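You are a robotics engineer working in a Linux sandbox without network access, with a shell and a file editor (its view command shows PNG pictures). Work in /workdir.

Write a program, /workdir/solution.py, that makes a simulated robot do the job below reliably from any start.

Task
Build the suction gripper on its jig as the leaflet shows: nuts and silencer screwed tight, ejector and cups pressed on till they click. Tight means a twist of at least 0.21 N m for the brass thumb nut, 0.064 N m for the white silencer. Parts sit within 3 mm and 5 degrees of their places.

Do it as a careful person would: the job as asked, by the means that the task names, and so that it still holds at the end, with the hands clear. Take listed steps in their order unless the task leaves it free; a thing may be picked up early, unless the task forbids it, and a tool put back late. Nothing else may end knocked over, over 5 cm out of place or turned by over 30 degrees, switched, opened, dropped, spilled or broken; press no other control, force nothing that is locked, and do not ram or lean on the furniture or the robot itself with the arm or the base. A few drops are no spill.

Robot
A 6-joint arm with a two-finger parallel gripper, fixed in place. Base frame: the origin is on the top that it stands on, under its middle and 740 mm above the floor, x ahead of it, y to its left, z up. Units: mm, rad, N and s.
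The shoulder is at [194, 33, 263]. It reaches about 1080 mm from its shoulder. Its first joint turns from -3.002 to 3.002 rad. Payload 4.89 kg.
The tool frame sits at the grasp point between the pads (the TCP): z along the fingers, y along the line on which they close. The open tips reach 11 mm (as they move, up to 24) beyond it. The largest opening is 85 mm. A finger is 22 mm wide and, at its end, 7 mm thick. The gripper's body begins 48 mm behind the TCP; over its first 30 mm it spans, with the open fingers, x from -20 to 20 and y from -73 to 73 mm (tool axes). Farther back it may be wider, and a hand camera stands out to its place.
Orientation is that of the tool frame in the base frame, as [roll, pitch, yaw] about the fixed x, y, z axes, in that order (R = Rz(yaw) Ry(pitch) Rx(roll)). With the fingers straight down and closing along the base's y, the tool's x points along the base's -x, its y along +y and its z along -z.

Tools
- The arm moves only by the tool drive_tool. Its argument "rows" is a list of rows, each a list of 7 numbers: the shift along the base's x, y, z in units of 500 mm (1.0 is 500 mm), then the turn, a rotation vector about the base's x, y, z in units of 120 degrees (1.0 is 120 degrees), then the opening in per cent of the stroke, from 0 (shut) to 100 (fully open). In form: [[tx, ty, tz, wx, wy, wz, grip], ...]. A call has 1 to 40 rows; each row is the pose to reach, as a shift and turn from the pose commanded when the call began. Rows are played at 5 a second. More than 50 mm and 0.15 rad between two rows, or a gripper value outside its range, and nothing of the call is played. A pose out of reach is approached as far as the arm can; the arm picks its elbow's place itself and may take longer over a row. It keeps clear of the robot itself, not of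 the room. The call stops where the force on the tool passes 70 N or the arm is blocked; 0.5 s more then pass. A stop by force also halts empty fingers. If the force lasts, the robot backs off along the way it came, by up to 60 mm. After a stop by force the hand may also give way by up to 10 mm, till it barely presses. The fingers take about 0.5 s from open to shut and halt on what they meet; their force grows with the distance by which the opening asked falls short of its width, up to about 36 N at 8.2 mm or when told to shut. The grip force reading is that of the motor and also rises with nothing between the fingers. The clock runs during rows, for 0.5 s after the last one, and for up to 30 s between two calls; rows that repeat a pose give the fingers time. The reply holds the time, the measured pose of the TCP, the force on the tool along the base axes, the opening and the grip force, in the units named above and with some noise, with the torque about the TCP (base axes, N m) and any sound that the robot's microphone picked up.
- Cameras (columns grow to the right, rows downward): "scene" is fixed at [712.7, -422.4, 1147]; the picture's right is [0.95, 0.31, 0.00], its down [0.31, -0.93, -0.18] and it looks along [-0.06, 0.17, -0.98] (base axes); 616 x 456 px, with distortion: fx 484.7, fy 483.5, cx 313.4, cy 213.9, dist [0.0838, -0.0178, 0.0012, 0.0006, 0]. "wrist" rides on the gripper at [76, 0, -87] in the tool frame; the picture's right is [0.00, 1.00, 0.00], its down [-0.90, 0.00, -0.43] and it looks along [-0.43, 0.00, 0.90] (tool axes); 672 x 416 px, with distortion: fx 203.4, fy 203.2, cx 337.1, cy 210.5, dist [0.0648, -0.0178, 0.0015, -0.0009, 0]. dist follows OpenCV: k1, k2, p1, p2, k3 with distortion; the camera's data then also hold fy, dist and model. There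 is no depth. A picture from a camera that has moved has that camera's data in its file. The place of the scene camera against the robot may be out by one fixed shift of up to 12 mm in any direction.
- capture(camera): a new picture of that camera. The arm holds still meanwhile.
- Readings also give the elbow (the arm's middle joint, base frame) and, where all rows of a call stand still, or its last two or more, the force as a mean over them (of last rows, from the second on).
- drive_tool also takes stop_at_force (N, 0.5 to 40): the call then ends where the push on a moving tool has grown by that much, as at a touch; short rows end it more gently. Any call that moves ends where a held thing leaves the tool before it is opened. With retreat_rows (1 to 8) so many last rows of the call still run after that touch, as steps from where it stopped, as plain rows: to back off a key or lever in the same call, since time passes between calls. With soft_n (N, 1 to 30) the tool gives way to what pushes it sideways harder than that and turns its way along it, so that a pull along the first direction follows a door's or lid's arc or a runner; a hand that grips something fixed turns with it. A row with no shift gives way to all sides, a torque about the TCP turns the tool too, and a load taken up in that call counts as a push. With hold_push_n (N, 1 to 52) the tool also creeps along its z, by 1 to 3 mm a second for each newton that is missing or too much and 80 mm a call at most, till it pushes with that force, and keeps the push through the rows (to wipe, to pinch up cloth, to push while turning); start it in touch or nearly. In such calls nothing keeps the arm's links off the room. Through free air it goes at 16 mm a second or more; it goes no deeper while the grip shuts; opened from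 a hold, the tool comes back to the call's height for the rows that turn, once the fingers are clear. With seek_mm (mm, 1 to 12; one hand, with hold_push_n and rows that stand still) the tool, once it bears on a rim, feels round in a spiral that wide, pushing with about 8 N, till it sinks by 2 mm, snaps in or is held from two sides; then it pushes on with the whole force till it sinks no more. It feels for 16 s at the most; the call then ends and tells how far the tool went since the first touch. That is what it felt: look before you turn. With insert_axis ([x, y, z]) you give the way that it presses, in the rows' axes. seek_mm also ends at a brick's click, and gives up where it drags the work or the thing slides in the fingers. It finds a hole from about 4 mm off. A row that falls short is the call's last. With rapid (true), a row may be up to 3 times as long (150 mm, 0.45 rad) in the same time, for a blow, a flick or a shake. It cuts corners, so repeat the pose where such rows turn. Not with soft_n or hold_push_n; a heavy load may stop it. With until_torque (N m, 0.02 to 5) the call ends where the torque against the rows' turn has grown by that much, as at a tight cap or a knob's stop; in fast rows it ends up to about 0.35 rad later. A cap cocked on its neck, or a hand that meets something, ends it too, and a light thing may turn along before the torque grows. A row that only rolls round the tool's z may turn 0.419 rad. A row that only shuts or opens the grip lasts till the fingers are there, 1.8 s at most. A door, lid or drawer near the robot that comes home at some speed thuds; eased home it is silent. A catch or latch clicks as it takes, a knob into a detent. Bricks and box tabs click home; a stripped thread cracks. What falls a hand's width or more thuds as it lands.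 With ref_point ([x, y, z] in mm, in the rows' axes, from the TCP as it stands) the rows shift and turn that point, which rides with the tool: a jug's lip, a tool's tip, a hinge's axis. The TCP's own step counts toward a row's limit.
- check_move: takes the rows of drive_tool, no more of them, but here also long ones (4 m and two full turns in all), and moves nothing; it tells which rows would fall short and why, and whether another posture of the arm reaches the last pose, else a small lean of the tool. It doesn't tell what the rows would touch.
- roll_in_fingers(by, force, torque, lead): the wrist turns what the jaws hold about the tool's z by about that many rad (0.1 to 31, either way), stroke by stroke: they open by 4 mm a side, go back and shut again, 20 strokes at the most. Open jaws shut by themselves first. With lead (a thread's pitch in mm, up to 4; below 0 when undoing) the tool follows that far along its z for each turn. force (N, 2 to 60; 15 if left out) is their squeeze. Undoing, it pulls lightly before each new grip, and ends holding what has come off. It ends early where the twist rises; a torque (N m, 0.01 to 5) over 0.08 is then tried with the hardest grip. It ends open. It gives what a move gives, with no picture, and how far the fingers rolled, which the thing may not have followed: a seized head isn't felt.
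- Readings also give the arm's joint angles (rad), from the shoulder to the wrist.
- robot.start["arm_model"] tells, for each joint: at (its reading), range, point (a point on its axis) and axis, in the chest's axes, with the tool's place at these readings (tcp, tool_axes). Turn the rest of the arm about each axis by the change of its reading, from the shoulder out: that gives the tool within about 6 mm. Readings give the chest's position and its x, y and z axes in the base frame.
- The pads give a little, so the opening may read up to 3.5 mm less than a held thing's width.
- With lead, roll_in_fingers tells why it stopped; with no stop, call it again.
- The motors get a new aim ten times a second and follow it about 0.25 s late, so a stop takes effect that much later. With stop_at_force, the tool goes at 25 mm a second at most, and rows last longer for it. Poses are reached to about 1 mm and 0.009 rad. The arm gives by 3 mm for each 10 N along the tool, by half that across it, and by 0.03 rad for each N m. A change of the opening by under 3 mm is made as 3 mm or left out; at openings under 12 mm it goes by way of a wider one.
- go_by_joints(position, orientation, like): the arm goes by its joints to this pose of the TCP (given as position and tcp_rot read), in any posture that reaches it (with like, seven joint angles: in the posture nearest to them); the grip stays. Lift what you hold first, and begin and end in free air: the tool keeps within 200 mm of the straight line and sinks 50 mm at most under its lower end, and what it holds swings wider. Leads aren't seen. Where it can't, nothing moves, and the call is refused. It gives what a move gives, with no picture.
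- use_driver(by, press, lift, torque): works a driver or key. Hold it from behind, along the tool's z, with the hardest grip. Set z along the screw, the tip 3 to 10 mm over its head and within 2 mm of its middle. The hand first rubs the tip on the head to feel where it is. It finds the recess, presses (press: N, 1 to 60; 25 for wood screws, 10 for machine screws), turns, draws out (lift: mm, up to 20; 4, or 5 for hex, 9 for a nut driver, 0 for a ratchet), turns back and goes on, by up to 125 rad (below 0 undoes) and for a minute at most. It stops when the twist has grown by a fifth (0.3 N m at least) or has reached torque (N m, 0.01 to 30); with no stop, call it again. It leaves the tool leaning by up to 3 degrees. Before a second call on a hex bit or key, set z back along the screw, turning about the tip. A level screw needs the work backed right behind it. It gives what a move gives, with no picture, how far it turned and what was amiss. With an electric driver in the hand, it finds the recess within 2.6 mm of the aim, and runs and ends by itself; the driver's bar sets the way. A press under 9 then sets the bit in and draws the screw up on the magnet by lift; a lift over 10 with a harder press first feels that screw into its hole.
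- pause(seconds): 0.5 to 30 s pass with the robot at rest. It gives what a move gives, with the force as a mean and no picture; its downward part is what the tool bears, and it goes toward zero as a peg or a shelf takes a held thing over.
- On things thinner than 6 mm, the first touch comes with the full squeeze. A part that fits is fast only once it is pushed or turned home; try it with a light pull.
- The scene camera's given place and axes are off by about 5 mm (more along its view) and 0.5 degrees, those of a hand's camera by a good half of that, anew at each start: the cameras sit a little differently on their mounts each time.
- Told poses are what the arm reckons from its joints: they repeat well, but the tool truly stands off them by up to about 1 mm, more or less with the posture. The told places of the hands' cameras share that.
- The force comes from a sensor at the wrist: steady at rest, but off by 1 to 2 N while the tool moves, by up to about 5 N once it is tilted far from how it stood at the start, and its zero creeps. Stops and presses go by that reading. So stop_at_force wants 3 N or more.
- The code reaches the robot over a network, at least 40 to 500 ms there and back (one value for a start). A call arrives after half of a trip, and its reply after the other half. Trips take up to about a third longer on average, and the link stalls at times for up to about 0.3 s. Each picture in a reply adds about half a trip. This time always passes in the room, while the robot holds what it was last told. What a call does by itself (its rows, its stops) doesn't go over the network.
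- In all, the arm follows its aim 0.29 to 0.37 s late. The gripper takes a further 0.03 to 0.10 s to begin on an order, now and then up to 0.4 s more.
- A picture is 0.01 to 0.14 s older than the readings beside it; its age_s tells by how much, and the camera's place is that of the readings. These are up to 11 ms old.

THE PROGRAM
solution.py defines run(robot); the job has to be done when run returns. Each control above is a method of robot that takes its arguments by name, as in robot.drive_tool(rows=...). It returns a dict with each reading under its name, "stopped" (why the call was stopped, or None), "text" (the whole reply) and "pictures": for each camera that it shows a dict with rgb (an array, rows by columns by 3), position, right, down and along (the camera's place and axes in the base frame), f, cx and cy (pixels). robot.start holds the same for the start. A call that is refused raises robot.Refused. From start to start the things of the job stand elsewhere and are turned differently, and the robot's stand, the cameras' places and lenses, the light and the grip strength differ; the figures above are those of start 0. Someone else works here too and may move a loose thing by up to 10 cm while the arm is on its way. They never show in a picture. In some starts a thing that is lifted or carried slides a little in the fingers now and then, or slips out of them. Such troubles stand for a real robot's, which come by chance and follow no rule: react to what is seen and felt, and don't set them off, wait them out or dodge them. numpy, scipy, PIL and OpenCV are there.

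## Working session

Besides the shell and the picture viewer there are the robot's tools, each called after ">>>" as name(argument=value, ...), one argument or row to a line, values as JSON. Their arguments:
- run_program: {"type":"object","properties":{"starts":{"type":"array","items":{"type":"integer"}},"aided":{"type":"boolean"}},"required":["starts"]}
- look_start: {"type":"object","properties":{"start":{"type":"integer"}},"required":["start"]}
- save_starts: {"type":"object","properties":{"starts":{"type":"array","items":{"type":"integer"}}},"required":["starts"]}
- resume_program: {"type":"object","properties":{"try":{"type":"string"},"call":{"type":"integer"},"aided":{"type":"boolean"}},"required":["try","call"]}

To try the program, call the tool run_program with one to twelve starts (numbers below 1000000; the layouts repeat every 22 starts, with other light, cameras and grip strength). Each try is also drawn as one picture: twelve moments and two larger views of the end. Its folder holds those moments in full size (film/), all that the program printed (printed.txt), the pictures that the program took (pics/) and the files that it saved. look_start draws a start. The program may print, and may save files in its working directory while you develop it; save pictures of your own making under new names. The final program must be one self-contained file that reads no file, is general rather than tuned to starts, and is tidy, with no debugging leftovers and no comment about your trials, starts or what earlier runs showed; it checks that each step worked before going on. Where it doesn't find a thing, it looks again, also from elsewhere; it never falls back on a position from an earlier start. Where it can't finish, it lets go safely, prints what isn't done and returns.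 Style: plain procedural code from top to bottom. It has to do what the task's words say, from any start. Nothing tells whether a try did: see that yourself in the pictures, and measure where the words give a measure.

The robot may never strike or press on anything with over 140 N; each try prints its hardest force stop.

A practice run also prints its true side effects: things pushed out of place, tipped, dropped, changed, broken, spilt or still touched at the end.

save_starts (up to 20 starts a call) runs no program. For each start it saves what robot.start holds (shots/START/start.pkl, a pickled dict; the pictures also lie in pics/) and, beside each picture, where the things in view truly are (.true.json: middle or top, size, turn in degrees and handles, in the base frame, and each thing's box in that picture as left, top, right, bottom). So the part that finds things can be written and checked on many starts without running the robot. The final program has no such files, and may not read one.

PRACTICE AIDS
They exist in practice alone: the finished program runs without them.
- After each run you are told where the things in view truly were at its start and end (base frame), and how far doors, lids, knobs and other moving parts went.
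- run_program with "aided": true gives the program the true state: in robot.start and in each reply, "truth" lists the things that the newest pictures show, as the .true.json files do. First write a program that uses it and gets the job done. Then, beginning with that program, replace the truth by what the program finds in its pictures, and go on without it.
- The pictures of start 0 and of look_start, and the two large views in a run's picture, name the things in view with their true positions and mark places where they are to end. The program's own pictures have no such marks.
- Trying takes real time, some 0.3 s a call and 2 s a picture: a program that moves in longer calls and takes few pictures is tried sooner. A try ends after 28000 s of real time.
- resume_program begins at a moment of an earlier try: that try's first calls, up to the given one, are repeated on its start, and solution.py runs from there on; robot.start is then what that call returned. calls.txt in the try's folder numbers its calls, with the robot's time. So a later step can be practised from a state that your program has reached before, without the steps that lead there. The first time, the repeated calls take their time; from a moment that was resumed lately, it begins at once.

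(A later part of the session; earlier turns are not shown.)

```bash
cd /workdir && cat src/a_shapes.py src/b_arm.py
```

```text
"""Builds the suction gripper on its jig.

Lengths are in mm and poses are 4x4 matrices. Every part is found by fitting the edges of its shape to
the hand camera's pictures, picked with a grip that is checked against the room, measured again in the
fingers, and then set, pressed or screwed into its place.
"""
from functools import lru_cache
from itertools import product

import cv2
import numpy as np
from scipy.optimize import least_squares
from scipy.spatial.transform import Rotation

UP = np.array([0.0, 0.0, 1.0])
W = {}  # all that is known about the robot and the bench in this run


# ---------------------------------------------------------------- geometry

def unit(v):
    return np.asarray(v, float) / (np.linalg.norm(v, axis=-1, keepdims=True) + 1e-12)


def turn(vector):
    return Rotation.from_rotvec(vector).as_matrix()


def turn_of(matrix):
    return Rotation.from_matrix(matrix).as_rotvec()


def frame(origin=(0, 0, 0), axes=None):
    pose = np.eye(4)
    pose[:3, 3] = origin
    if axes is not None:
        pose[:3, :3] = axes
    return pose


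def flat(x, y, z=0.0, yaw=0.0):
    return frame((x, y, z), turn(yaw * UP))


def inverse(pose):
    return frame(-pose[:3, :3].T @ pose[:3, 3], pose[:3, :3].T)


def apply(pose, points):
    return np.asarray(points, float) @ pose[:3, :3].T + pose[:3, 3]


def shifted(pose, by):
    return frame(pose[:3, 3] + by, pose[:3, :3])


def turned(pose, vector, pivot):
    spin = turn(vector)
    return frame(pivot + spin @ (pose[:3, 3] - pivot), spin @ pose[:3, :3])


def yaw_of(pose):
    return np.arctan2(pose[1, 0], pose[0, 0])


def tilt_of(pose):
    return angle_between(pose[:3, 2], UP)


def heading(yaw):
    return np.array([np.cos(yaw), np.sin(yaw), 0.0])


def angle_between(a, b):
    return float(np.arccos(np.clip(unit(a) @ unit(b), -1, 1)))


def swing(a, b):
    """The shortest turn that takes direction a to direction b."""
    axis = np.cross(a, b)
    if np.linalg.norm(axis) < 1e-9:
        axis = np.cross(a, [0.6, 0.8, 0.0])
    return unit(axis) * angle_between(a, b)


def tool_axes(yaw, lean=0.0):
    """Fingers down, the camera's side toward yaw; a positive lean points the fingers to that side."""
    x = np.cos(lean) * heading(yaw) + np.sin(lean) * UP
    z = np.sin(lean) * heading(yaw) - np.cos(lean) * UP
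    return np.stack([x, np.cross(z, x), z], 1)


# ---------------------------------------------------------------- shapes

def shape(boxes=(), rounds=(), holes=(), lines=(), step=1.0):
    """Boxes are (x, y, low, high, half x, half y), upright cylinders (x, y, low, high, radius).

    Holes (x, y, z, radius) and lines (from, to) only add edges.
    """
    boxes, rounds = np.array(boxes, float).reshape(-1, 6), np.array(rounds, float).reshape(-1, 5)
    lines, circles = list(lines), list(holes)
    for x, y, low, high, hx, hy in boxes:
        corners = [(x - hx, y - hy), (x + hx, y - hy), (x + hx, y + hy), (x - hx, y + hy)]
        for a, b in zip(corners, corners[1:] + corners[:1]):
            lines += [((*a, low), (*b, low)), ((*a, high), (*b, high)), ((*a, low), (*a, high))]
    for x, y, low, high, r in rounds:
        circles += [(x, y, low, r), (x, y, high, r)] if high - low > 1 else [(x, y, (low + high) / 2, r)]
    points, tangents = [np.zeros((0, 3))], [np.zeros((0, 3))]
    for a, b in np.array(lines, float):
        count = max(1, int(np.linalg.norm(b - a) / step))
        points.append(a + (b - a) * ((np.arange(count) + 0.5) / count)[:, None])
        tangents.append(np.tile(unit(b - a), (count, 1)))
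    for x, y, z, r in circles:
        t = np.linspace(0, 2 * np.pi, max(8, int(2 * np.pi * r / step)), endpoint=False)
        points.append(np.stack([x + r * np.cos(t), y + r * np.sin(t), z + 0 * t], 1))
        tangents.append(np.stack([-np.sin(t), np.cos(t), 0 * t], 1))
    low = np.concatenate([np.c_[boxes[:, :2] - boxes[:, 4:], boxes[:, 2]], np.c_[rounds[:, :2] - rounds[:, 4:], rounds[:, 2]]])
    high = np.concatenate([np.c_[boxes[:, :2] + boxes[:, 4:], boxes[:, 3]], np.c_[rounds[:, :2] + rounds[:, 4:], rounds[:, 3]]])
    return {'boxes': boxes, 'rounds': rounds, 'points': np.concatenate(points), 'tangents': np.concatenate(tangents),
            'step': step, 'middle': (low.min(0) + high.max(0)) / 2, 'half': (high.max(0) - low.min(0)) / 2}


BOTH = (-1, 1)
JIG = shape(boxes=[(0, 0, 0, 10, 125, 105)] + [(78 * s, 0, 10, 40, 34, 20) for s in BOTH],
            rounds=[(0, 0, 10, 40, 31.5)] + [(56 * s, 0, 40, 50, 4) for s in BOTH]
            + [(95 * s, 80 * t, 10, 56, 11) for s in BOTH for t in BOTH]
            + [(55 * s, 88 * t, 10, 13, 5) for s in BOTH for t in BOTH])
BOARD = shape(boxes=[(0, 0, 0, 8, 135, 110)],
              rounds=[(x, y, 8, 16, 3) for x in (-105, -35, 35, 105) for y in (0, 70)] + [(35, -70, 8, 16, 9.5)])
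STAND = shape(boxes=[(0, -30, 0, 100, 143, 178)], rounds=[(60, 0, 100, 330, 76), (-95, -160, 100, 900, 54)], step=20.0)
LEAFLET = shape(boxes=[(0, 2, 0, 303, 210, 2)])  # its frame stands on the lower edge of the face and leans with it
LEAFLET_ROOM = shape(boxes=[(0, 25, 0, 300, 213, 27)], step=20.0)
LEAFLET_FOOT = shape(boxes=[(0, 100, 0, 12, 210, 100)], step=10.0)
LEAFLET_LEAN = frame((0, 0, 2), turn((-0.525, 0, 0)))
SHAPES = {
    'spine': shape(boxes=[(0, 0, 0, 16, 120, 22)] + [(x * s, 0, 16, 21, 2.6, 22) for x in (76.4, 113.6) for s in BOTH],
                   rounds=[(95 * s, 0, 16, 39, 4) for s in BOTH] + [(21 * s, 0, 16, 26, 4) for s in BOTH],
                   holes=[(56 * s, 0, 16, 4.5) for s in BOTH]),
    'rail': shape(boxes=[(0, 0, 0, 14, 100, 15)],
                  rounds=[(80 * s, 0, 14, 35, 4.9) for s in BOTH] + [(80 * s, 0, 35, 45.5, 3.9) for s in BOTH],
                  holes=[(0, 0, 14, 4.7)]),
    'ejector': shape(boxes=[(0, 0, 0, 26, 34, 15)], holes=[(0, 0, 26, 5), (-21, 0, 0, 4.3), (21, 0, 0, 4.3)]),
    'nut': shape(rounds=[(0, 0, 0, 5, 9), (0, 0, 5, 16, 14.8)], holes=[(0, 0, 16, 4.2), (0, 0, 0, 4.2)]),
    'silencer': shape(rounds=[(0, 0, 0, 8, 4.6), (0, 0, 8, 32.3, 11), (0, 0, 33.7, 34.2, 9.3)]),
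    'sleeve': shape(rounds=[(0, 0, 0, 22, 10.5)], holes=[(0, 0, 22, 5.5), (0, 0, 0, 5.5)]),
    'cup': shape(rounds=[(0, 0, 0, 15, 8.7), (0, 0, 15, 15.5, 16.2), (0, 0, 23.5, 24, 16.2), (0, 0, 32.7, 33.2, 20)],
                 holes=[(0, 0, 0, 4)]),
}
ROUND = ('nut', 'silencer', 'sleeve', 'cup')
COUNTS = {'spine': 1, 'rail': 2, 'nut': 2, 'ejector': 1, 'silencer': 1, 'sleeve': 4, 'cup': 4}


def tip_reach(opening):
    """How far the finger tips stand out beyond the tool's point at this opening."""
    return np.sqrt(57.15 ** 2 - (opening / 2 - 6) ** 2) - 32.8


@lru_cache(maxsize=None)
def hand_shape(opening, with_camera=True):
    tip, pad = tip_reach(opening), opening / 2
    boxes = [(0, 0, -80, -48, 20, 40)] + with_camera * [(80, 0, -118, -90, 18, 14), (50, 0, -126, -104, 20, 7)]
    for s in BOTH:
        outer = max(pad + 31, 66)
        boxes += [(0, s * (pad + 3.7), tip - 38, tip, 11, 3.7), (0, s * (pad + 10), tip - 46, tip - 5.5, 8, 3.5),
                  (0, s * (pad + 15), tip - 58, tip - 43, 17, 16), (0, s * (outer + 8) / 2, -98, tip - 58, 19.5, (outer - 8) / 2)]
    return shape(boxes, [(0, 0, -200, -78, 38)], step=5.0)


def distance(form, points):
    """The signed distance of points, given in the shape's own frame, from the shape."""
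    p = points[..., None, :]
    best = np.full(points.shape[:-1], 1e6)
    for rows in (form['boxes'], form['rounds']):
        if len(rows):
            side = p[..., :2] - rows[:, :2]
            side = np.abs(side) - rows[:, 4:] if rows.shape[1] == 6 else np.linalg.norm(side, axis=-1, keepdims=True) - rows[:, 4:]
            out = np.concatenate([side, np.maximum(rows[:, 2] - p[..., 2], p[..., 2] - rows[:, 3])[..., None]], -1)
            best = np.minimum(best, (np.linalg.norm(np.maximum(out, 0), axis=-1) + np.minimum(out.max(-1), 0)).min(-1))
    return best


def hidden(form, points, eye, grow=-0.2):
    """Whether the shape lies between each point and the eye, all in the shape's own frame."""
    p, d = points[:, None, :], (eye - points)[:, None, :] + 1e-7
    hit = np.zeros(len(points), bool)
    for rows in (form['boxes'], form['rounds']):
        if not len(rows):
            continue
        a, b = (rows[:, 2] - grow - p[..., 2]) / d[..., 2], (rows[:, 3] + grow - p[..., 2]) / d[..., 2]
        first, last = np.maximum(np.minimum(a, b), 0), np.minimum(np.maximum(a, b), 1)
        side, size = p[..., :2] - rows[:, :2], rows[:, 4:] + grow
        if rows.shape[1] == 6:
            a, b = (-size - side) / d[..., :2], (size - side) / d[..., :2]
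            enter, leave = np.minimum(a, b).max(-1), np.maximum(a, b).min(-1)
        else:
            dd = (d[..., :2] ** 2).sum(-1)
            near = -(side * d[..., :2]).sum(-1) / dd
            room = near ** 2 - ((side ** 2).sum(-1) - size[:, 0] ** 2) / dd
            half = np.sign(room) * np.sqrt(np.abs(room))
            enter, leave = near - half, near + half
        hit |= (np.maximum(first, enter) < np.minimum(last, leave)).any(1)
    return hit


def outline(form, eye, spacing):
    """Points and tangents of the edges that the eye sees, about one for each spacing, in the shape's frame."""
    points, tangents = [form['points']], [form['tangents']]
    for x, y, low, high, r in form['rounds']:
        side = np.array([eye[0] - x, eye[1] - y])
        far = np.linalg.norm(side)
        if far > 1.5 * r and high - low > 1:
            z = np.arange(low + 0.5, high, form['step'])
            for s in BOTH:
                rim = (x, y) + r * heading(np.arctan2(side[1], side[0]) + s * np.arccos(r / far))[:2]
                points.append(np.c_[np.tile(rim, (len(z), 1)), z])
                tangents.append(np.tile(UP, (len(z), 1)))
    every = max(1, int(round(spacing / form['step'])))
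    points, tangents = np.concatenate(points)[::every], np.concatenate(tangents)[::every]
    seen = ~hidden(form, points, eye)
    return points[seen], tangents[seen]


# ---------------------------------------------------------------- the arm

SHOULDER = np.array([60.0, 0.0, 263.0])  # where the first two axes cross
UPPER, FORE, SIDESTEP, WRIST, HAND = 425.0, 392.0, 134.0, 100.0, 242.0
JOINT_LOW = np.array([-2.9, -0.5, 0.07, -1.1, 0.35, -3.0])
JOINT_HIGH = np.array([2.9, 1.9, 2.78, 4.7, 2.8, 3.0])


class Trouble(Exception):
    """A step did not work out."""


class NoRoom(Trouble):
    """The arm can't get to where a step needs it."""


def joints_for(pose):
    """The six joint angles for a pose of the tool, elbow up, or None where it is out of reach."""
    z = pose[:3, 2]
    wrist = pose[:3, 3] - HAND * z - SHOULDER
    out = np.hypot(wrist[0], wrist[1])
    if out < SIDESTEP + 5:
        return None
    base = np.arctan2(wrist[1], wrist[0]) - np.arcsin(SIDESTEP / out)
    ahead, left = heading(base), heading(base + np.pi / 2)
    link = unit(np.cross(z, left))
    reach = wrist - WRIST * link - SIDESTEP * left
    bend = (reach @ reach - UPPER ** 2 - FORE ** 2) / (2 * UPPER * FORE)
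    if abs(bend) > 1:
        return None
    elbow = np.arccos(bend)
    lift = np.arctan2(reach @ ahead, reach[2]) - np.arctan2(FORE * np.sin(elbow), UPPER + FORE * bend)
    return np.array([base, lift, elbow, lift + elbow - np.arctan2(-link[2], link @ ahead),
                     np.arccos(z @ left), np.arctan2(pose[:3, 1] @ link, -pose[:3, 0] @ link)])


def in_range(q):
    return q is not None and (q >= JOINT_LOW).all() and (q <= JOINT_HIGH).all()


def arm_at(q):
    """The tool's pose at these joint angles, and balls (centres, radii) that cover the arm."""
    ahead, left = heading(q[0]), heading(q[0] + np.pi / 2)
    elbow = SHOULDER + UPPER * (np.sin(q[1]) * ahead + np.cos(q[1]) * UP)
    wrist = elbow + FORE * (np.sin(q[1] + q[2]) * ahead + np.cos(q[1] + q[2]) * UP)
    dip = q[1] + q[2] - q[3]
    link = np.cos(dip) * ahead - np.sin(dip) * UP
    z = np.cos(q[4]) * left + np.sin(q[4]) * np.cross(left, link)
    x = -np.cos(q[5]) * link + np.sin(q[5]) * np.cross(link, z)
    neck = wrist + SIDESTEP * left + WRIST * link
    rods = [(SHOULDER + 138 * left, elbow + 138 * left, 76, 16), (elbow + 7 * left, elbow + 150 * left, 70, 5),
            (elbow + 7 * left, wrist + 7 * left, 64, 14), (wrist - 15 * left, wrist + 134 * left, 58, 6),
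            (neck - 115 * link, neck, 56, 5), (neck - 20 * z, neck + 60 * z, 52, 3)]
    centres = np.concatenate([np.linspace(a, b, count) for a, b, _, count in rods])
    radii = np.concatenate([np.full(count, r) for _, _, r, count in rods])
    return frame(neck + HAND * z, np.stack([x, np.cross(z, x), z], 1)), centres, radii


def fixtures():
    return [(form, W[name]) for name, form in (('jig', JIG), ('board', BOARD)) if name in W]


def scenery(but=None):
    """The jig, the board and the parts on the bench, as (shape, pose) pairs."""
    return fixtures() + [(SHAPES[t['kind']], t['pose']) for t in W['things'] if t is not but and t is not W['held']]


def room(but=None):
    leaflet = [(LEAFLET_ROOM, W['leaflet'] @ LEAFLET_LEAN), (LEAFLET_FOOT, W['leaflet'])] if 'leaflet' in W else []
    return scenery(but) + leaflet + [(STAND, np.eye(4))]


def gap(points, others, radii=0.0, enough=25.0):
    """The least distance, up to enough, of balls at these points from the (shape, pose) pairs."""
    radii, best = np.broadcast_to(radii, len(points)), enough
    for form, pose in others:
        local = (points - pose[:3, 3]) @ pose[:3, :3]
        near = (np.abs(local - form['middle']) - form['half']).max(1) - radii < best
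        if near.any():
            best = min(best, (distance(form, local[near]) - radii[near]).min())
    return best


def arm_gap(pose, others):
    """The room that the arm's links have at this pose of the tool; very little where it is out of reach."""
    q = joints_for(pose)
    if not in_range(q):
        return -1000.0
    _, centres, radii = arm_at(q)
    return min(gap(centres, [other for other in others if other[0] is not STAND], radii, 40.0),
               gap(centres[21:], [(STAND, np.eye(4))], 44.0, 40.0), (centres[:, 2] - radii).min())


def hand_points(opening):
    """Points on the hand and on what it holds, in the tool's frame."""
    points = hand_shape(opening)['points']
    if W['held'] is not None:
        points = np.concatenate([points, apply(W['in_hand'], SHAPES[W['held']['kind']]['points'][::4])])
    return points


def cheapest(options, extra):
    """Of the (cost, choice) pairs, the choice with the least cost plus extra(choice); None if all are endless."""
    best = np.inf, None
    for cost, choice in sorted(options, key=lambda option: option[0]):
        if cost >= best[0]:
            break
        best = min(best, (cost + extra(choice), choice), key=lambda option: option[0])
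    return best[1]


# ---------------------------------------------------------------- moving

def note_reply(reply):
    W['reply'] = reply
    W['tool'] = frame(reply['position'], Rotation.from_euler('xyz', reply['tcp_rot']).as_matrix())
    W['opening'] = float(np.clip(reply['grip_width'], 0, 85))
    W['heard'] += str(reply.get('heard', ''))
    return reply


def holding():
    return W['opening'] > 8 and W['reply']['finger_force'] > 3


def drive(poses, **options):
    """Plays the poses as rows and tells why they were cut short, if they were. W['aim'] is the pose last told."""
    while poses:
        rows = []
        for pose in poses[:40]:
            spin = turn_of(pose[:3, :3] @ W['aim'][:3, :3].T)
            if np.linalg.norm(spin) > 2.6:
                break
            rows.append([*(pose[:3, 3] - W['aim'][:3, 3]) / 500, *spin / np.radians(120), np.clip(W['grip'] / 0.85, 0, 100)])
        last, poses = poses[len(rows) - 1], poses[len(rows):]
        reply = note_reply(W['robot'].drive_tool(rows=np.array(rows).tolist(), **options))
        stopped = reply['stopped'] or ('out of reach' in reply['text'] and 'out of reach') or None
        off = inverse(last) @ W['tool']
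        astray = np.abs(off[:3, 3]).max() > 1.5 or np.abs(turn_of(off[:3, :3])).max() > 0.014
        W['aim'] = W['tool'] if stopped or (astray and np.linalg.norm(reply['force']) < 3) else last
        if W['held'] is not None and not holding():
            raise Trouble(f"the {W['held']['kind']} has left the fingers")
        if stopped:
            return stopped
    return None


def straight(start, end, step=45.0):
    shift, spin = end[:3, 3] - start[:3, 3], turn_of(end[:3, :3] @ start[:3, :3].T)
    count = int(np.ceil(max(np.linalg.norm(shift) / step, np.linalg.norm(spin) / 0.13, 1)))
    return [frame(start[:3, 3] + shift * k / count, turn(spin * k / count) @ start[:3, :3]) for k in range(1, count + 1)]


def move(goal, step=45.0, **options):
    return drive(straight(W['aim'], goal, step), **options)


def lift(by, step=20.0, **options):
    return move(shifted(W['aim'], by * UP), step, **options)


def set_grip(opening):
    W['grip'] = opening
    if drive([W['aim']] * 3):
        drive([W['aim']] * 4)


def settle(goal):
    """Goes to a pose nearby and trims off what the motors' coarse steps leave."""
    move(goal)
    for _ in range(3):
        off, spin = goal[:3, 3] - W['tool'][:3, 3], turn_of(goal[:3, :3] @ W['tool'][:3, :3].T)
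        if np.linalg.norm(off[:2]) < 0.55 and abs(off[2]) < 1 and np.abs(spin).max() < 0.0065:
            break
        move(shifted(turned(W['aim'], 0.7 * spin, W['aim'][:3, 3]), 0.7 * off))


def swept(start, end):
    """Rows from one pose to another with all joints turning evenly."""
    a, b = joints_for(start), joints_for(end)
    fine = [arm_at(q)[0] for q in np.linspace(a, b, 3 + int(np.abs(b - a).max() / 0.015))]
    rows = [start]
    for last, pose in zip(fine, fine[1:]):
        step = inverse(rows[-1]) @ pose
        if np.linalg.norm(step[:3, 3]) > 47 or np.trace(step[:3, :3]) < 1 + 2 * np.cos(0.14):
            rows.append(last)
    return rows[1:] + [end]


def raised(pose, height, radius=0):
    """The pose lifted to that height and pushed out to that radius at least, or as near to this as the arm gets."""
    outward = (pose[:3, 3] - SHOULDER) * (1, 1, 0)
    high = shifted(pose, max(0, height - pose[2, 3]) * UP + max(0, radius - np.linalg.norm(outward)) * unit(outward))
    for by in (0, -15, 15, -30, 30, -60, 60, -100, 100, -150):
        if in_range(joints_for(shifted(high, by * unit(outward)))):
            return shifted(high, by * unit(outward))
    return pose


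def route(start, goal, opening):
    """Rows that lead clear of everything known: up, across and down, as low as that can be done."""
    points, others, best = hand_points(opening), room(), (-np.inf, None)
    if joints_for(start) is None or joints_for(goal) is None:
        return straight(start, goal) if np.linalg.norm(start[:3, 3] - goal[:3, 3]) < 30 else None

    def space(pose):
        hand, reach = apply(pose, points), arm_gap(pose, others)
        return min(gap(hand, others, enough=12.0), hand[:, 2].min() - 38, 12.0 if reach == -1000 else reach + 4)

    ends = [(pose[:3, 3], 12 - space(pose)) for pose in (start, goal)]
    for radius, height in product((0, 400), (0, 100, 130, 160, 200, 260, 330, 400)):
        a, b = raised(start, height, radius), raised(goal, height, radius)
        rows, least = straight(start, a) + swept(a, b) + straight(b, goal), 12.0
        for pose in (p for one, two in zip([start] + rows, rows) for p in straight(one, two, 25.0)):
            excused = max(0, *(lack - 0.15 * np.linalg.norm(pose[:3, 3] - end) for end, lack in ends))
            least = min(least, space(pose) + excused)
            if least < best[0]:
                break
        if least > best[0] + 1:
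            best = least, rows
        if least >= 11:
            break
    return best[1] if best[0] > 2 else None


def travel(goal, opening=None):
    """Takes the tool to a pose in free air; empty fingers go to the given opening on the way."""
    rows = route(W['aim'], goal, max(W['opening'], opening or 0))
    if rows is None:
        raise NoRoom('there is no clear way for the arm')
    if opening is not None and W['held'] is None:
        W['grip'] = opening
    stopped = drive(rows)
    if stopped and np.linalg.norm(W['tool'][:3, 3] - goal[:3, 3]) > 4:
        raise (NoRoom if 'blocked' in stopped else Trouble)('the arm was stopped on its way: ' + stopped)
    if W['aim'] is not rows[-1]:
        move(goal)


def look():
    """A picture from the hand camera, once the arm is at rest."""
    drive([W['aim']])
    return make_view(W['robot'].capture(camera='wrist')['pictures']['wrist'], W['tool'], W['opening'])


def look_at(point, distance, earlier=()):
    """A picture of the point from about that far off, from another side than the earlier views."""
    others, here, options = room(), joints_for(W['aim']), []
    for farther, lean, yaw in product((1, 1.35, 1.8), (0, -0.3, 0.3, -0.6, 0.6), np.arange(24) * np.pi / 12):
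        axes = tool_axes(yaw, lean)
        sight = axes @ W['mount'][:3, 2]
        tool = frame(point - farther * distance * sight - axes @ W['mount'][:3, 3], axes)
        q = joints_for(tool)
        if in_range(q):
            alike = sum(max(0, 0.65 - angle_between(sight, point - camera(view)[:3, 3])) for view in earlier)
            effort = np.abs(q - here) @ (1, 1, 1, 0.5, 0.5, 0.3) if here is not None else 0
            options.append((effort + 3 * abs(lean) + 8 * alike + 8 * (farther - 1), tool))

    def hindrance(tool):
        eye, mark = (tool @ W['mount'])[:3, 3], np.r_[point[:2], max(point[2], 12)]
        blind = any(hidden(form, apply(inverse(pose), [mark]), apply(inverse(pose), eye))[0]
                    for form, pose in others if gap(mark[None], [(form, pose)]) > 8)
        clear = arm_gap(tool, others) > 12 and gap(apply(tool, hand_points(85)), others) > 15
        return 6 * blind if clear and route(W['aim'], tool, 85) else np.inf

    tool = cheapest(options, hindrance)
    if tool is None:
        raise NoRoom('there is no place to look from')
    travel(tool, 85)
    return look()
```

```bash
cd /workdir && cat src/c_fit.py src/d_find.py
```

```text
# ---------------------------------------------------------------- pictures and edge fitting

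def make_view(picture, tool=None, opening=85.0):
    """A picture with its camera; with the tool's pose given, it is one of the hand camera."""
    axes = np.stack([picture['right'], picture['down'], picture['along']], 1)
    rgb = np.asarray(picture['rgb'], np.float32)
    return {'image': cv2.GaussianBlur(rgb, (0, 0), 0.7), 'told': frame(picture['position'], turn(turn_of(axes))),
            'focal': np.array([picture['f'], picture.get('fy', picture['f'])]),
            'centre': np.array([picture['cx'], picture['cy']]), 'dist': np.array(picture.get('dist', np.zeros(5)), float),
            'tool': tool, 'hand': None if tool is None else hand_shape(opening, False)}


def camera(view):
    return view['told'] if view['tool'] is None else view['told'] @ W['eye']


def project(view, points):
    c = apply(inverse(camera(view)), points)
    xy = np.clip(c[..., :2] / np.maximum(c[..., 2:], 1e-3), -2.0, 2.0)
    x, y = xy[..., 0], xy[..., 1]
    k1, k2, p1, p2, k3 = view['dist']
    r = np.minimum(x * x + y * y, 3.6)
    gain = 1 + r * (k1 + r * (k2 + r * k3))
    pixels = np.stack([x * gain + 2 * p1 * x * y + p2 * (r + 2 * x * x), y * gain + p1 * (r + 2 * y * y) + 2 * p2 * x * y], -1)
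    return np.where((c[..., 2:] > 20) & (r[..., None] < 3.6), pixels * view['focal'] + view['centre'], -99.0)


def rays(view, pixels):
    bent = (np.asarray(pixels, float) - view['centre']) / view['focal']
    k1, k2, p1, p2, k3 = view['dist']
    x, y = bent[..., 0], bent[..., 1]
    for _ in range(8):
        r = np.minimum(x * x + y * y, 3.6)
        gain = 1 + r * (k1 + r * (k2 + r * k3))
        x, y = ((bent[..., 0] - 2 * p1 * x * y - p2 * (r + 2 * x * x)) / gain,
                (bent[..., 1] - p1 * (r + 2 * y * y) - 2 * p2 * x * y) / gain)
    return unit(np.stack([x, y, np.ones_like(x)], -1) @ camera(view)[:3, :3].T)


def at_height(view, pixels, z):
    eye, d = camera(view)[:3, 3], rays(view, pixels)
    return eye + d * ((z - eye[2]) / np.minimum(d[..., 2:], -1e-3))


def in_picture(view, pixels, margin=3):
    rows, columns = view['image'].shape[:2]
    return (pixels >= margin).all(-1) & (pixels < (columns - 1 - margin, rows - 1 - margin)).all(-1)


def covered(view, points, others=()):
    """Whether the hand or one of the other (shape, pose) pairs hides each point."""
    eye = camera(view)[:3, 3]
    out = np.zeros(len(points), bool)
    for form, pose in list(others) + ([] if view['tool'] is None else [(view['hand'], view['tool'])]):
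        back = inverse(pose)
        out |= hidden(form, apply(back, points), apply(back, eye), 0.8 if form is view['hand'] else -0.5)
    return out


def seen_edges(form, pose, view, others=(), pixels_apart=2.0):
    """The shape's visible edge points: in the base frame, in the picture, and their normals there."""
    eye = apply(inverse(pose), camera(view)[:3, 3])
    spacing = pixels_apart * np.linalg.norm(eye - form['middle']) / view['focal'][0]
    points, tangents = outline(form, eye, spacing)
    ahead, points = apply(pose, points + 0.2 * tangents), apply(pose, points)
    pixels = project(view, points)
    along = unit(project(view, ahead) - pixels)
    keep = in_picture(view, pixels) & ~covered(view, points, others)
    return points[keep], pixels[keep], np.stack([-along[keep, 1], along[keep, 0]], 1)


def sample(image, pixels):
    maps = np.ascontiguousarray(pixels, np.float32)
    return cv2.remap(image, maps, None, cv2.INTER_LINEAR, borderMode=cv2.BORDER_REPLICATE)


def find_edges(view, pixels, normals, spread):
    """For each point the offset along its normal to the likeliest edge, and that edge's strength from 0 to 1."""
    offsets = np.arange(-np.ceil(2 * spread) - 1.5, np.ceil(2 * spread) + 1.6, 0.5)
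    line = pixels[:, None] + offsets[:, None] * normals[:, None]
    aside = np.stack([-normals[:, 1], normals[:, 0]], 1)[:, None]
    colour = sum(sample(view['image'], line + k * aside) for k in (-1, 0, 1)) / 3
    slope = np.linalg.norm(colour[:, 2:] - colour[:, :-2], axis=2)
    left, mid, right = slope[:, :-2], slope[:, 1:-1], slope[:, 2:]
    strength = np.where((mid >= left) & (mid > right), mid ** 2 / (mid ** 2 + 6.0 ** 2), 0)
    best = np.argmax(strength * (1 + 0.1 * np.log1p(mid)) * np.exp(-0.5 * (offsets[2:-2] / (spread + 0.5)) ** 2), 1)
    pick = np.arange(len(pixels)), best
    fine = 0.25 * (left[pick] - right[pick]) / np.minimum(left[pick] - 2 * mid[pick] + right[pick], -1e-6)
    return offsets[2:-2][best] + np.clip(fine, -0.3, 0.3), strength[pick]


def edge_terms(form, pose, view, others, spread):
    """Edge points, their pixel offsets, weights, and how many pixels each moves for a mm along each base axis."""
    points, pixels, normals = seen_edges(form, pose, view, others)
    if not len(points):
        return points, np.zeros(0), np.zeros(0), points
    offset, strength = find_edges(view, pixels, normals, spread)
    rate = np.stack([((project(view, points + 0.1 * e) - pixels) * normals).sum(1) / 0.1 for e in np.eye(3)], 1)
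    return points, offset, strength / (1 + (offset / spread) ** 2) ** 2, np.clip(rate, -10, 10)


LYING = (50, 50, 0.3, 0.002, 0.002, 1)  # how freely a fit may shift and turn a thing: along, then about x, y, z
STANDING = (50, 50, 0.3, 0.002, 0.002, 0.002)
LOOSE = (30, 30, 30, 0.6, 0.6, 0.6)
COARSE, FINE = (4, 4, 3, 2, 2, 1.3, 1, 0.8, 0.8), (2, 1.5, 1, 0.8, 0.8)


def fit(form, pose, views, freedom, others=(), spreads=COARSE, axes=np.eye(3)):
    """Draws the shape's edges onto those of the pictures. Gives the pose and the share of edges that match."""
    total, share = np.zeros(6), 0.0
    for spread in spreads:
        pivot = apply(pose, form['middle'])
        points, offset, weight, rate = map(np.concatenate, zip(*[edge_terms(form, pose, v, others, spread) for v in views]))
        if len(points) < 10:
            return pose, 0.0
        share = float(weight.mean())
        rows = np.c_[rate @ axes, np.cross(points - pivot, rate) @ axes]
        weight = weight / max(spread, 1.0) ** 2
        stiff = 1 / np.square(freedom)
        step = np.linalg.solve(rows.T @ (rows * weight[:, None]) + np.diag(stiff), rows.T @ (weight * offset) - stiff * total)
        total += step
        pose = shifted(turned(pose, axes @ step[3:], pivot), axes @ step[:3])
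    return pose, share
# ---------------------------------------------------------------- colours

def ramp(values, none, full):
    return np.clip((values - none) / (full - none), 0, 1)


def layers(view):
    """Per pixel: lightness and warmth against the bench's tone, and how well the colour suits each thing."""
    if view.get('tone') is not W['tone']:
        red, green, blue = np.moveaxis(np.log(view['image'] + 10) - W['tone'], 2, 0).astype(np.float32)
        light, warm, yellow = (red + green + blue) / 3, red - blue, green - (red + blue) / 2
        grey = ramp(warm, -0.04, -0.11) * ramp(warm, -0.42, -0.32)
        gold = ramp(yellow, 0.07, 0.14)
        glare = ramp(view['image'].max(2), 240, 250) * ramp(light, 0.12, 0.22) * ramp(abs(yellow), 0.1, 0.06)
        view['tone'], view['layers'] = W['tone'], {
            'light': light, 'jig': ramp(warm, -0.05, -0.45) * ramp(warm, -1.0, -0.75), 'nut': gold, 'sleeve': gold, 'cup': ramp(warm, -0.65, -0.9),
            'bench': ramp(abs(warm), 0.1, 0.06) * ramp(abs(yellow), 0.05, 0.03) * ramp(light, -0.8, -0.55),
            'board': ramp(warm, 0.15, 0.28) * ramp(abs(yellow - 0.03), 0.1, 0.06),
            'ejector': ramp(yellow, -0.05, -0.14) * ramp(warm, 0.05, 0.25),
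            'rail': np.maximum(grey * ramp(light, -0.1, -0.35), ramp(light, -0.75, -1.05) * ramp(abs(warm), 0.45, 0.3)),
            'spine': np.maximum(grey * ramp(light, -0.8, -0.45), glare),
            'silencer': np.maximum(grey * ramp(light, -0.45, -0.1), glare)}
    return view['layers']


def note_bench_tone(views):
    ring = apply(W['jig'], [(x, y * s, 0) for x in range(-140, 141, 10) for y in (120, 135, 150) for s in BOTH])
    tones = [sample(v['image'], project(v, ring)[None])[0][in_picture(v, project(v, ring)) & ~covered(v, ring)] for v in views]
    W['tone'] = np.log(np.median(np.concatenate(tones), 0) + 10)


def clear_sight(view, others, height=11.0):
    """1 for the pixels that see down to that height, 0 where the hand or one of these stands in the way."""
    rows, columns = view['image'].shape[:2]
    pixels = np.stack(np.meshgrid(np.arange(1.5, columns, 4), np.arange(1.5, rows, 4)), -1)
    blind = covered(view, at_height(view, pixels.reshape(-1, 2), height), others).reshape(pixels.shape[:2])
    return cv2.erode(cv2.resize(1 - np.float32(blind), (columns, rows)).round(), np.ones((5, 5)))


# ---------------------------------------------------------------- finding the jig, the board and the leaflet

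def top_marks(form, values, step):
    """Points on the shape's top and on the bench around it, each with the value that goes with its height."""
    x, y = [np.arange(step / 2 - reach, reach, step) for reach in step * np.ceil((form['half'][:2] + 20) / step)]
    points = np.stack(np.broadcast_arrays(x[:, None], y, 0.0), -1).reshape(-1, 3)
    expected = np.zeros(len(points))
    for height, value in values:
        inside = distance(form, points * (1, 1, 0) + (height - 0.5) * UP) < 0
        points[inside, 2], expected[inside] = height, value
    return points, expected


def jig_marks(step):
    return (*top_marks(JIG, ((10, 1.0), (40, 0.45), (56, 0.25)), step), 'jig')


def leaflet_marks():
    """Points on the lowest row of the leaflet's pictures and on the bench before it, with their lightness."""
    x, z = [a.ravel() for a in np.meshgrid(np.arange(-204.0, 205, 12), np.arange(-30.0, 100, 12))]
    dark = (z > 17) & (z < 84) & (abs(x - 99) < 40) | (np.hypot((x + 100) / 40, (z - 46) / 24) < 1)
    return np.where(z[:, None] > 0, apply(LEAFLET_LEAN, np.c_[x, 0 * x, z]), np.c_[x, z, 0 * x]), np.where(dark, -1.0, 0.1 * (z > 0)), 'light'


def likeness(view, marks, places, blur):
    """How well the picture correlates with the marks (points, values, layer) at each place (x, y, yaw)."""
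    points, expected, layer = marks
    image, scores = cv2.GaussianBlur(layers(view)[layer], (0, 0), blur), []
    sight = cv2.GaussianBlur(clear_sight(view, ()), (0, 0), blur) ** 4
    for chunk in np.array_split(places, 1 + len(places) // 500):
        spun = (points[:, 0] + 1j * points[:, 1]) * np.exp(1j * chunk[:, 2:]) + chunk[:, :1] + 1j * chunk[:, 1:2]
        pixels = project(view, np.stack(np.broadcast_arrays(spun.real, spun.imag, points[:, 2]), -1))
        seen = in_picture(view, pixels) * sample(sight, pixels) + 1e-6
        a, b = [c - (seen * c).sum(1, keepdims=True) / seen.sum(1, keepdims=True) for c in (sample(image, pixels), expected)]
        spread = ((seen * a * a).mean(1) + 0.1 * expected.var()) * expected.var()
        scores.append((seen * a * b).mean(1) / np.sqrt(spread))
    return np.concatenate(scores)


def search(views, marks, around, reach, step):
    """The best pose for the marks and its score, within reach (x, y, yaw) of a pose, coarse to fine."""
    best, score = around, 0.0
    for _ in range(3):
        grid = np.stack(np.meshgrid(*[np.arange(-r, r + s / 2, s) for r, s in zip(reach, step)]), -1).reshape(-1, 3)
        places = np.c_[apply(best, grid * (1, 1, 0))[:, :2], yaw_of(best) + grid[:, 2]]
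        blurs = [max(0.4 * step[0], 4.0) * v['focal'][0] / np.linalg.norm(camera(v)[:3, 3] - best[:3, 3]) for v in views]
        scores = np.array([likeness(v, marks, places, blur) for v, blur in zip(views, blurs)])
        pick = np.argmax((np.maximum(scores, 0) ** 2).sum(0))
        best, score = flat(places[pick, 0], places[pick, 1], 0, places[pick, 2]), scores[:, pick].max()
        reach, step = np.multiply(step, 4 / 3), np.divide(step, 3)
    return best, score


def find_jig(views):
    return search(views, jig_marks(26), flat(550, 0), (550, 800, np.pi / 2), (25, 25, 0.3))


def find_board(views):
    """The board lies beside one short side of the jig."""
    marks = (*top_marks(BOARD, ((8, 1.0),), 20), 'board')
    return max((search(views, marks, W['jig'] @ flat(0, 0, 0, yaw) @ flat(340, 0), (100, 160, 0.3), (20, 20, 0.15))
                for yaw in (0, np.pi)), key=lambda found: found[1])


def find_leaflet(views):
    """The leaflet stands behind one long side of the jig and faces it."""
    return max((search(views, leaflet_marks(), W['jig'] @ flat(0, 0, 0, yaw) @ flat(0, 220), (240, 105, 0.3), (15, 15, 0.1))
                for yaw in (0, np.pi)), key=lambda found: found[1])


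def calibrate(views):
    """Finds the jig's pose and, with it, how the hand camera truly sits on its mount. Says whether the views agree."""
    jig, sightings = W['jig'], []
    for view in views:
        pose, share = fit(JIG, jig, [view], (10, 10, 10, 0.03, 0.03, 0.1))
        if share < 0.55 and len(seen_edges(JIG, jig, view)[0]) > 150:
            pose, _ = search([view], jig_marks(10), jig, (32, 32, 0.12), (8, 8, 0.06))
            pose, share = fit(JIG, pose, [view], (10, 10, 10, 0.03, 0.03, 0.1), spreads=(8, 8, 6, 5) + COARSE + FINE)
        points, pixels, _ = seen_edges(JIG, pose, view, pixels_apart=8)
        if share > 0.5 and len(points) > 35:
            sightings.append((view, apply(inverse(pose), points), pixels))

    def misfit(x):
        W['jig'], W['eye'] = jig @ flat(x[0], x[1], 0, x[2] / 100), frame(x[3:6], turn(x[6:] / 100))
        return np.concatenate([(project(v, apply(W['jig'], p)) - u).ravel() for v, p, u in sightings] + [x[3:6] / 3, x[6:]])

    rest = misfit(least_squares(misfit, np.zeros(9), loss='soft_l1').x)
    return len(sightings) > 2 and np.abs(rest).mean() < 0.5
```

```bash
cd /workdir && cat src/d_parts.py src/e_grip.py
```

```text
# ---------------------------------------------------------------- finding the parts

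BODIES = {kind: [shape(boxes=SHAPES[kind]['boxes'][:1], step=4)['points']] for kind in ('spine', 'rail', 'ejector')}
BODIES.update({kind: [shape(rounds=SHAPES[kind]['rounds'][a:b], step=3)['points'] for a, b in pieces] for kind, pieces in (
    ('nut', [(1, 2)]), ('silencer', [(0, 1), (1, 3)]), ('sleeve', [(0, 1)]), ('cup', [(0, 1), (1, 4)]))})
TILTS = {'nut': (0.3, 0.81, 1.57, 2.85, np.pi), 'silencer': (np.pi / 2, np.pi), 'sleeve': (0.4, np.pi / 2),
         'cup': (0.45, 0.94, 1.57, 2.2, 2.65, np.pi)}
CELL = 2.5


def body_points(kind):
    """Points around the bulging pieces of a part that have its own colour."""
    return np.concatenate(BODIES[kind])


def middle_of(thing):
    return apply(thing['pose'], SHAPES[thing['kind']]['middle'])


def floor_under(points):
    """The height of the bench, the jig's plate or the board under each point."""
    floor = np.zeros(points.shape[:-1])
    for form, pose in fixtures():
        _, _, _, top, half_x, half_y = form['boxes'][0]
        floor[(np.abs(apply(inverse(pose), points)[..., :2]) < (half_x, half_y)).all(-1)] = top
    return floor


def resting(kind, place, axes):
    """The part's pose with these axes and its middle over the place, lowered until it touches."""
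    pose = frame(np.r_[place[:2], 0], axes) @ frame(-SHAPES[kind]['middle'])
    points = apply(pose, SHAPES[kind]['points'][::3])
    return shifted(pose, (floor_under(points) - points[:, 2]).max() * UP)


def colour_match(kind, pose, views):
    """How much better the colour suits the part inside its outline than around it, how well the part is seen,
    and the level shift that would centre it on the patch of colour."""
    total, weight, shift = 0.0, 0.0, np.zeros(3)
    points = apply(pose, body_points(kind))
    middle, splits = points.mean(0), np.cumsum([len(piece) for piece in BODIES[kind]])[:-1]
    for view in views:
        pixels = project(view, np.concatenate([points, [middle, middle + (1, 0, 0), middle + (0, 1, 0)]]))
        pixels, rates, framed = pixels[:-3], (pixels[-2:] - pixels[-3]).T, in_picture(view, pixels).mean()
        if pixels.min() < -90 or framed < 0.3:
            continue
        size = view['focal'][0] / np.linalg.norm(camera(view)[:3, 3] - middle)
        rim = 2 + int(4 * size)
        (left, top), (right, bottom) = np.maximum(pixels.min(0) - rim - 1, 0).astype(int), (pixels.max(0) + rim + 2).astype(int)
        colour, sight = layers(view)[kind][top:bottom, left:right], view['sight'][top:bottom, left:right]
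        mask = np.zeros(colour.shape, np.uint8)
        for piece in np.split(pixels - (left, top), splits):
            cv2.fillConvexPoly(mask, cv2.convexHull(np.int32(8 * piece)), 1, cv2.LINE_8, 3)
        inside = mask * sight
        around = (cv2.dilate(mask, cv2.getStructuringElement(cv2.MORPH_ELLIPSE, (2 * rim + 1,) * 2)) - mask) * sight
        share = (inside.sum() / (mask.sum() + 1) * framed) ** 2 * size * -unit(middle - camera(view)[:3, 3])[2]
        total += share * ((colour * inside).sum() / (inside.sum() + 1) - (colour * around).sum() / (around.sum() + 1))
        weight += share
        patch, own = cv2.moments(colour * (inside + around)), cv2.moments(inside)
        if min(patch['m00'], own['m00']) > 3:
            off = [patch[m] / patch['m00'] - own[m] / own['m00'] for m in ('m10', 'm01')]
            shift[:2] += share * np.clip(np.linalg.lstsq(rates, off)[0], -8, 8)
    return total / (weight + 0.05), weight, shift / (weight + 0.05)


def colour_spots(kind, views, centre, reach):
    """Places (x, y, yaw) near the centre where a patch of the part's size and colour is seen from above."""
    body = body_points(kind)
    half, height = np.ptp(body, axis=0)[:2] / 2, 0.6 * body[:, 2].max()
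    x, y = [np.arange(-r - half[0], r + half[0], CELL) for r in reach]
    grid = apply(centre, np.stack(np.broadcast_arrays(x, y[:, None], 0.0), -1))
    grid[..., 2] = floor_under(grid) + height
    total, weight = np.zeros(grid.shape[:2]), np.full(grid.shape[:2], 0.02)
    for view in views:
        pixels = project(view, grid)
        seen = in_picture(view, pixels) * sample(view['sight'], pixels) * (200 / np.linalg.norm(grid - camera(view)[:3, 3], axis=2)) ** 2
        total, weight = total + seen * sample(layers(view)[kind], pixels), weight + seen
    span = np.arange(-np.ceil(np.hypot(*half) / CELL) - 5, np.ceil(np.hypot(*half) / CELL) + 6) * CELL
    yaws, answers = np.arange(0, np.pi, np.pi if kind in ROUND else 7 / half[0]), []
    for yaw in yaws:
        spun = (span + 1j * span[:, None]) * np.exp(-1j * yaw)
        out = abs(spun) - half[0] if kind in ROUND else np.maximum(abs(spun.real) - half[0], abs(spun.imag) - half[1])
        inside, around = out < 0, (out > 3) & (out < 11)
        answers.append(cv2.filter2D(np.float32(total / weight), -1, np.float32(inside / inside.sum() - around / around.sum())))
    best, spots = np.max(answers, 0), []
    while best.max() > 0.17 and len(spots) < 16:
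        at = np.unravel_index(np.argmax(best), best.shape)
        spots.append((*grid[at][:2], yaw_of(centre) + yaws[np.argmax([a[at] for a in answers])]))
        best[np.linalg.norm(grid - grid[at], axis=2) < 1.6 * half[1]] = 0
    return spots


def ways_to_lie(kind, yaw):
    """Groups of axes that the part may rest with, one group for each tilt, the upright one first."""
    if kind in ROUND:
        return [[np.eye(3)]] + [[turn(t * heading(h)) for h in np.arange(0, 6.2, 0.39 if t < 3 else 7)] for t in TILTS[kind]]
    rolls = [(0, 0, 0), (np.pi / 2, 0, 0), (-np.pi / 2, 0, 0)] + (kind == 'ejector') * [(np.pi, 0, 0)]
    return [[turn(yaw * UP) @ turn(roll)] for roll in rolls]


def rated(kind, pose, share, views, bonus=1.0):
    colour, seen, _ = colour_match(kind, pose, views)
    return {'kind': kind, 'pose': pose, 'score': bonus * max(colour, 0) * share ** 0.6, 'colour': colour, 'share': share,
            'seen': seen, 'placed': False}


def identify(kind, spot, views, others):
    """The likeliest pose of a part of this kind at the spot, as a thing with a score."""
    form, upright, tried = SHAPES[kind], resting(kind, spot, turn(spot[2] * UP)), []
    views = sorted(views, key=lambda view: -colour_match(kind, upright, [view])[1])[:3]

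    def centred(pose):
        shift = colour_match(kind, pose, views)[2] if form['half'].max() < 50 else 0
        return resting(kind, apply(pose, form['middle']) + shift, pose[:3, :3])

    for group in ways_to_lie(kind, spot[2]):
        place = apply(centred(centred(resting(kind, spot, group[0]))), form['middle'])
        poses = sorted((resting(kind, place, axes) for axes in group), key=lambda p: -colour_match(kind, p, views)[0])
        poses = [centred(centred(pose)) for pose in poses[:4]]
        tried += sorted(((colour_match(kind, pose, views)[0], pose) for pose in poses), key=lambda pair: -pair[0])[:2]
        if tried[0][0] < 0.1:
            break
    things = []
    for _, pose in tried[:1] + sorted(tried[1:], key=lambda pair: -pair[0])[:5 * (tried[0][0] > 0.1)]:
        pose, _ = fit(form, pose, views, LYING, others, (3, 2, 2, 1.3))
        pose, share = fit(form, resting(kind, apply(pose, form['middle']), pose[:3, :3]), views, LYING, others, (1, 0.8))
        things.append(rated(kind, pose, share, views, 1.0 if things else 1.06 if kind in ROUND else 1.15))
    things.sort(key=lambda t: -t['score'])
    if form['half'][0] > 50 and things[0]['score'] > 0.15:
        slid = [fit(form, things[0]['pose'] @ frame((x, 0, 0)), views, LYING, others, FINE) for x in range(-18, 19, 4)]
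        things = sorted(things + [rated(kind, *max(slid, key=lambda found: found[1]), views, 1.15)], key=lambda t: -t['score'])
    if sum(colour_match(kind, things[0]['pose'], [view])[1] > 0.6 for view in views) < 2:
        return things[0]
    dice = np.random.default_rng(0)
    for attempt in range(27):
        best = max(things, key=lambda t: t['score'])
        if attempt > 2 and (best['share'] > 0.6 or best['score'] < 0.12):
            break
        spin = np.pi * UP if attempt % 8 == 3 else dice.normal(0, 0.3, 3)
        start = centred(resting(kind, middle_of(best) + dice.normal(0, 3, 3), turn(spin) @ best['pose'][:3, :3]))
        pose, share = fit(form, things[attempt]['pose'] if attempt < min(3, len(things)) else start, views, LOOSE, others, (3, 2, 2) + FINE)
        if kind not in ROUND or tilt_of(pose) > 0.12:
            things.append(rated(kind, pose, share, views, 0.92))
    return max(things, key=lambda t: t['score'])


def scan(views, centre, reach):
    """Finds the loose parts within reach (x, y) of a pose anew. What the views do not show is kept as it was."""
    fixed = [(form, pose) for form, pose in room() if not any(pose is t['pose'] for t in loose())]
    held = [] if W['held'] is None else [W['held']['kind']]
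    for view in views:
        view['sight'] = clear_sight(view, fixed + [(SHAPES[kind], view['tool'] @ W['in_hand']) for kind in held])

    def within(place):
        return (np.abs(apply(inverse(centre), np.r_[place[:2], 0])[:2]) < reach).all()

    kept = [t for t in W['things'] if t['placed'] or t is W['held'] or not within(middle_of(t))
            or colour_match(t['kind'], t['pose'], views)[1] < 0.3]
    found, new = [], []
    for kind in COUNTS:
        if sum(t['placed'] for t in W['things'] if t['kind'] == kind) < COUNTS[kind]:
            for spot in colour_spots(kind, views, centre, reach):
                taken = [(SHAPES[t['kind']], t['pose']) for t in found if t['score'] > 0.3 and t['kind'] not in ROUND]
                if within(spot) and gap(np.array([[*spot[:2], 8]]), taken) > 3:
                    found.append(identify(kind, spot, views, fixed))
    for thing in sorted(found, key=lambda t: -t['score']):
        if thing['score'] > 0.15 and not any(overlap(thing, other) for other in new):
            new.append(thing)
    W['things'] = [t for t in kept if t['placed'] or t is W['held'] or not any(overlap(t, other) for other in new)] + new


def loose(kind=None):
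    return [t for t in W['things'] if not t['placed'] and t is not W['held'] and kind in (None, t['kind'])]


def overlap(one, other):
    """Whether two things would fill much of the same space."""
    for a, b in ((one, other), (other, one)):
        core = SHAPES[a['kind']]['middle'] + 0.6 * (body_points(a['kind'])[::4] - SHAPES[a['kind']]['middle'])
        if (distance(SHAPES[b['kind']], apply(inverse(b['pose']) @ a['pose'], core)) < 0).mean() > 0.15:
            return True
    return np.linalg.norm(middle_of(one) - middle_of(other)) < 14
# ---------------------------------------------------------------- choosing grips

GRIPS = {  # width between the pads, height of the gripped point on the part's axis, its depth behind the finger tips
    'spine': (44, 8, 4.5), 'rail': (30, 7, 0.5), 'ejector': (30, 13, 6), 'nut': (29.5, 10.5, 6),
    'silencer': (22, 21, 8), 'sleeve': (21, 11, 6), 'cup': (40, 24, 10)}
HOVER = 50.0


def lowest(kind, pose):
    return apply(pose, SHAPES[kind]['points'])[:, 2].min()


def pinches(kind, pose):
    """Ways to close on a part, as (cost, point, direction, width). Only those that cost nothing suit its final place."""
    width, height, _ = GRIPS[kind]
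    point, axis, half = apply(pose, (0, 0, height)), pose[:3, 2], SHAPES[kind]['half']
    if kind not in ROUND:
        ways = [(abs(x) * half[0] / 8, point + x * half[0] * pose[:3, 0], direction, size) for x in (0, -0.25, 0.25, -0.5, 0.5)
                for direction, size in ((pose[:3, 1], width), (axis, 2 * height))] + [(3, point, pose[:3, 0], 2 * half[0])]
    elif abs(axis[2]) > 0.93:
        ways = [(0, point, unit(np.cross(axis, heading(yaw))), width) for yaw in np.arange(36) * np.pi / 36]
    else:
        across, ways = unit(np.cross(axis, UP)), []
        for skew, shift in product(np.arange(-4, 5) * 0.17, (0, -5, 5)):
            side, end = turn(skew * UP) @ across, turn(skew * UP) @ axis
            ways += [(25 * abs(skew) + abs(shift), point + shift * axis, side, width),
                     (25 * abs(skew) + abs(shift) + 5, apply(pose, SHAPES[kind]['middle']) + shift * across, end, 2 * half[2])]
    return [way for way in ways if way[3] < 70 and abs(way[2][2]) < 0.4]


def squared(kind, in_hand):
    """The part's pose in the hand once the pads have squared and centred it."""
    y = in_hand[1, :3]
    face = unit(y * (1, 1, 0)) if kind in ROUND and abs(y[2]) < 0.7 else np.sign(y) * (abs(y) == abs(y).max())
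    middle = apply(in_hand, SHAPES[kind]['middle'] if kind in ROUND else GRIPS[kind][1] * UP)
    return shifted(turned(in_hand, swing(in_hand[:3, :3] @ face, (0, 1, 0)), middle), (0, -middle[1], 0))


def hand_gap(tool, opening, others):
    """The room that the hand has at this pose and on its way straight down to it, up to 6 mm."""
    hand, least = hand_shape(opening), 6.0
    others = [(form, pose) for form, pose in others if np.linalg.norm(pose[:3, 3] - tool[:3, 3]) < 250 + 2 * form['half'].max()]
    for at in (shifted(tool, rise * UP) for rise in (0, 20, 40)):
        least = gap(apply(at, hand['points']), others, enough=least)
        for form, pose in others:
            if least < 0:
                return least
            least = gap(apply(pose, form['points'][::4]), [(hand, at)], enough=least)
    return least


def tightness(tool, width, opening, thing):
    """0 where the arm and the hand have ample room to take or leave the thing at this pose, endless where they have none."""
    others = room(thing)
    reach = min(arm_gap(tool, others), arm_gap(shifted(tool, HOVER * UP), others))
    if reach < 4 or apply(tool, hand_shape(width)['points'])[:, 2].min() < 1:
        return np.inf
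    space = hand_gap(tool, opening, room())
    if space > 0.5:
        space = min(space, hand_gap(tool, width, others))
    return 6 - space + max(0, 20 - reach) / 5 + 8 * max(0, 2 - space) if space > 0.5 else np.inf


def wrist_cost(tool):
    """Small for poses that are near the present one and well inside the wrist's range."""
    q, here = joints_for(tool), joints_for(W['aim'])
    if not in_range(q):
        return np.inf
    return max(0, abs(q[5]) - 2.2) + (0 if here is None else 0.1 * abs(q[5] - here[5]))


def best_rest(kind, pose, tool, width):
    """How the part is best set down from this grip, as (cost, axes): upright, turned part of the way, or as it lies."""
    tilt, options = tilt_of(pose), [(np.inf, None)]
    part_way = (tilt - np.pi / 2, tilt - 1.8) if tilt > 2 else () if kind in ROUND else (0.75,)
    about = tool[:3, 1] if kind in ROUND else pose[:3, 0]
    for spin in [swing(pose[:3, 2], UP), np.zeros(3)] + [side * angle * about for angle in part_way for side in BOTH]:
        rest = frame(axes=turn(spin) @ pose[:3, :3])
        hand = shifted(rest, -lowest(kind, rest) * UP) @ inverse(pose) @ tool
        if apply(hand, hand_shape(width)['points'])[:, 2].min() > 1.2:
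            lean = angle_between(hand[:3, 2], -UP)
            options.append((20 * tilt_of(rest) + 5 * lean ** 2 + 100 * max(0, lean - 1.1), rest[:3, :3]))
    return min(options, key=lambda option: option[0])


def best_grip(thing, final):
    """The best (tool pose, width, opening) for taking the part, or None.

    A final grip is upright and centred, as fitting the part needs it; any other serves to set it down elsewhere.
    """
    kind, pose, options = thing['kind'], thing['pose'], []
    floor = lowest(kind, pose)
    for cost, point, direction, width in pinches(kind, pose):
        if final and (cost or tilt_of(pose) > 0.12):
            continue
        for side, lean, share in product(BOTH, *(([0], [1]) if final else (np.arange(-6, 7) * 0.2, (1, 0.5, 0.2)))):
            y = side * direction
            z = turn(lean * y) @ unit(y[2] * y - UP)
            axes = np.stack([np.cross(y, z), y, z], 1)
            depth = share * min(GRIPS[kind][2], (point[2] - floor - 2 - 11 * abs(axes[2, 0])) / -z[2])
            tool = frame(point - z * (tip_reach(width) - depth), axes)
            total = cost + wrist_cost(tool) + 5 * lean ** 2 + 2 / share
            if depth > 0 and total < np.inf:
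                total += 0 if final else best_rest(kind, pose, tool, width)[0]
                total += 5 * sum(np.linalg.norm((miss - tool)[:3] * (1, 1, 1, 0.02)) < 0.5 for miss in W['misses'])
                options += [(total + extra, (tool, width, width + spare)) for extra, spare in ((0, 12), (1, 6), (1, 18))]
    return cheapest(options, lambda grip: tightness(*grip, thing))


def best_put(poses, thing, in_hand, width, hindrance=lambda pose: 0):
    """Of the (cost, pose) pairs for the part, the pose that the hand brings it to best, or None."""
    out = inverse(in_hand)

    def extra(pose):
        cost = wrist_cost(pose @ out)
        cost += hindrance(pose) if cost < np.inf else 0
        return cost + (tightness(pose @ out, width, width + 10, thing) if cost < np.inf else 0)

    return cheapest(poses, extra)
```

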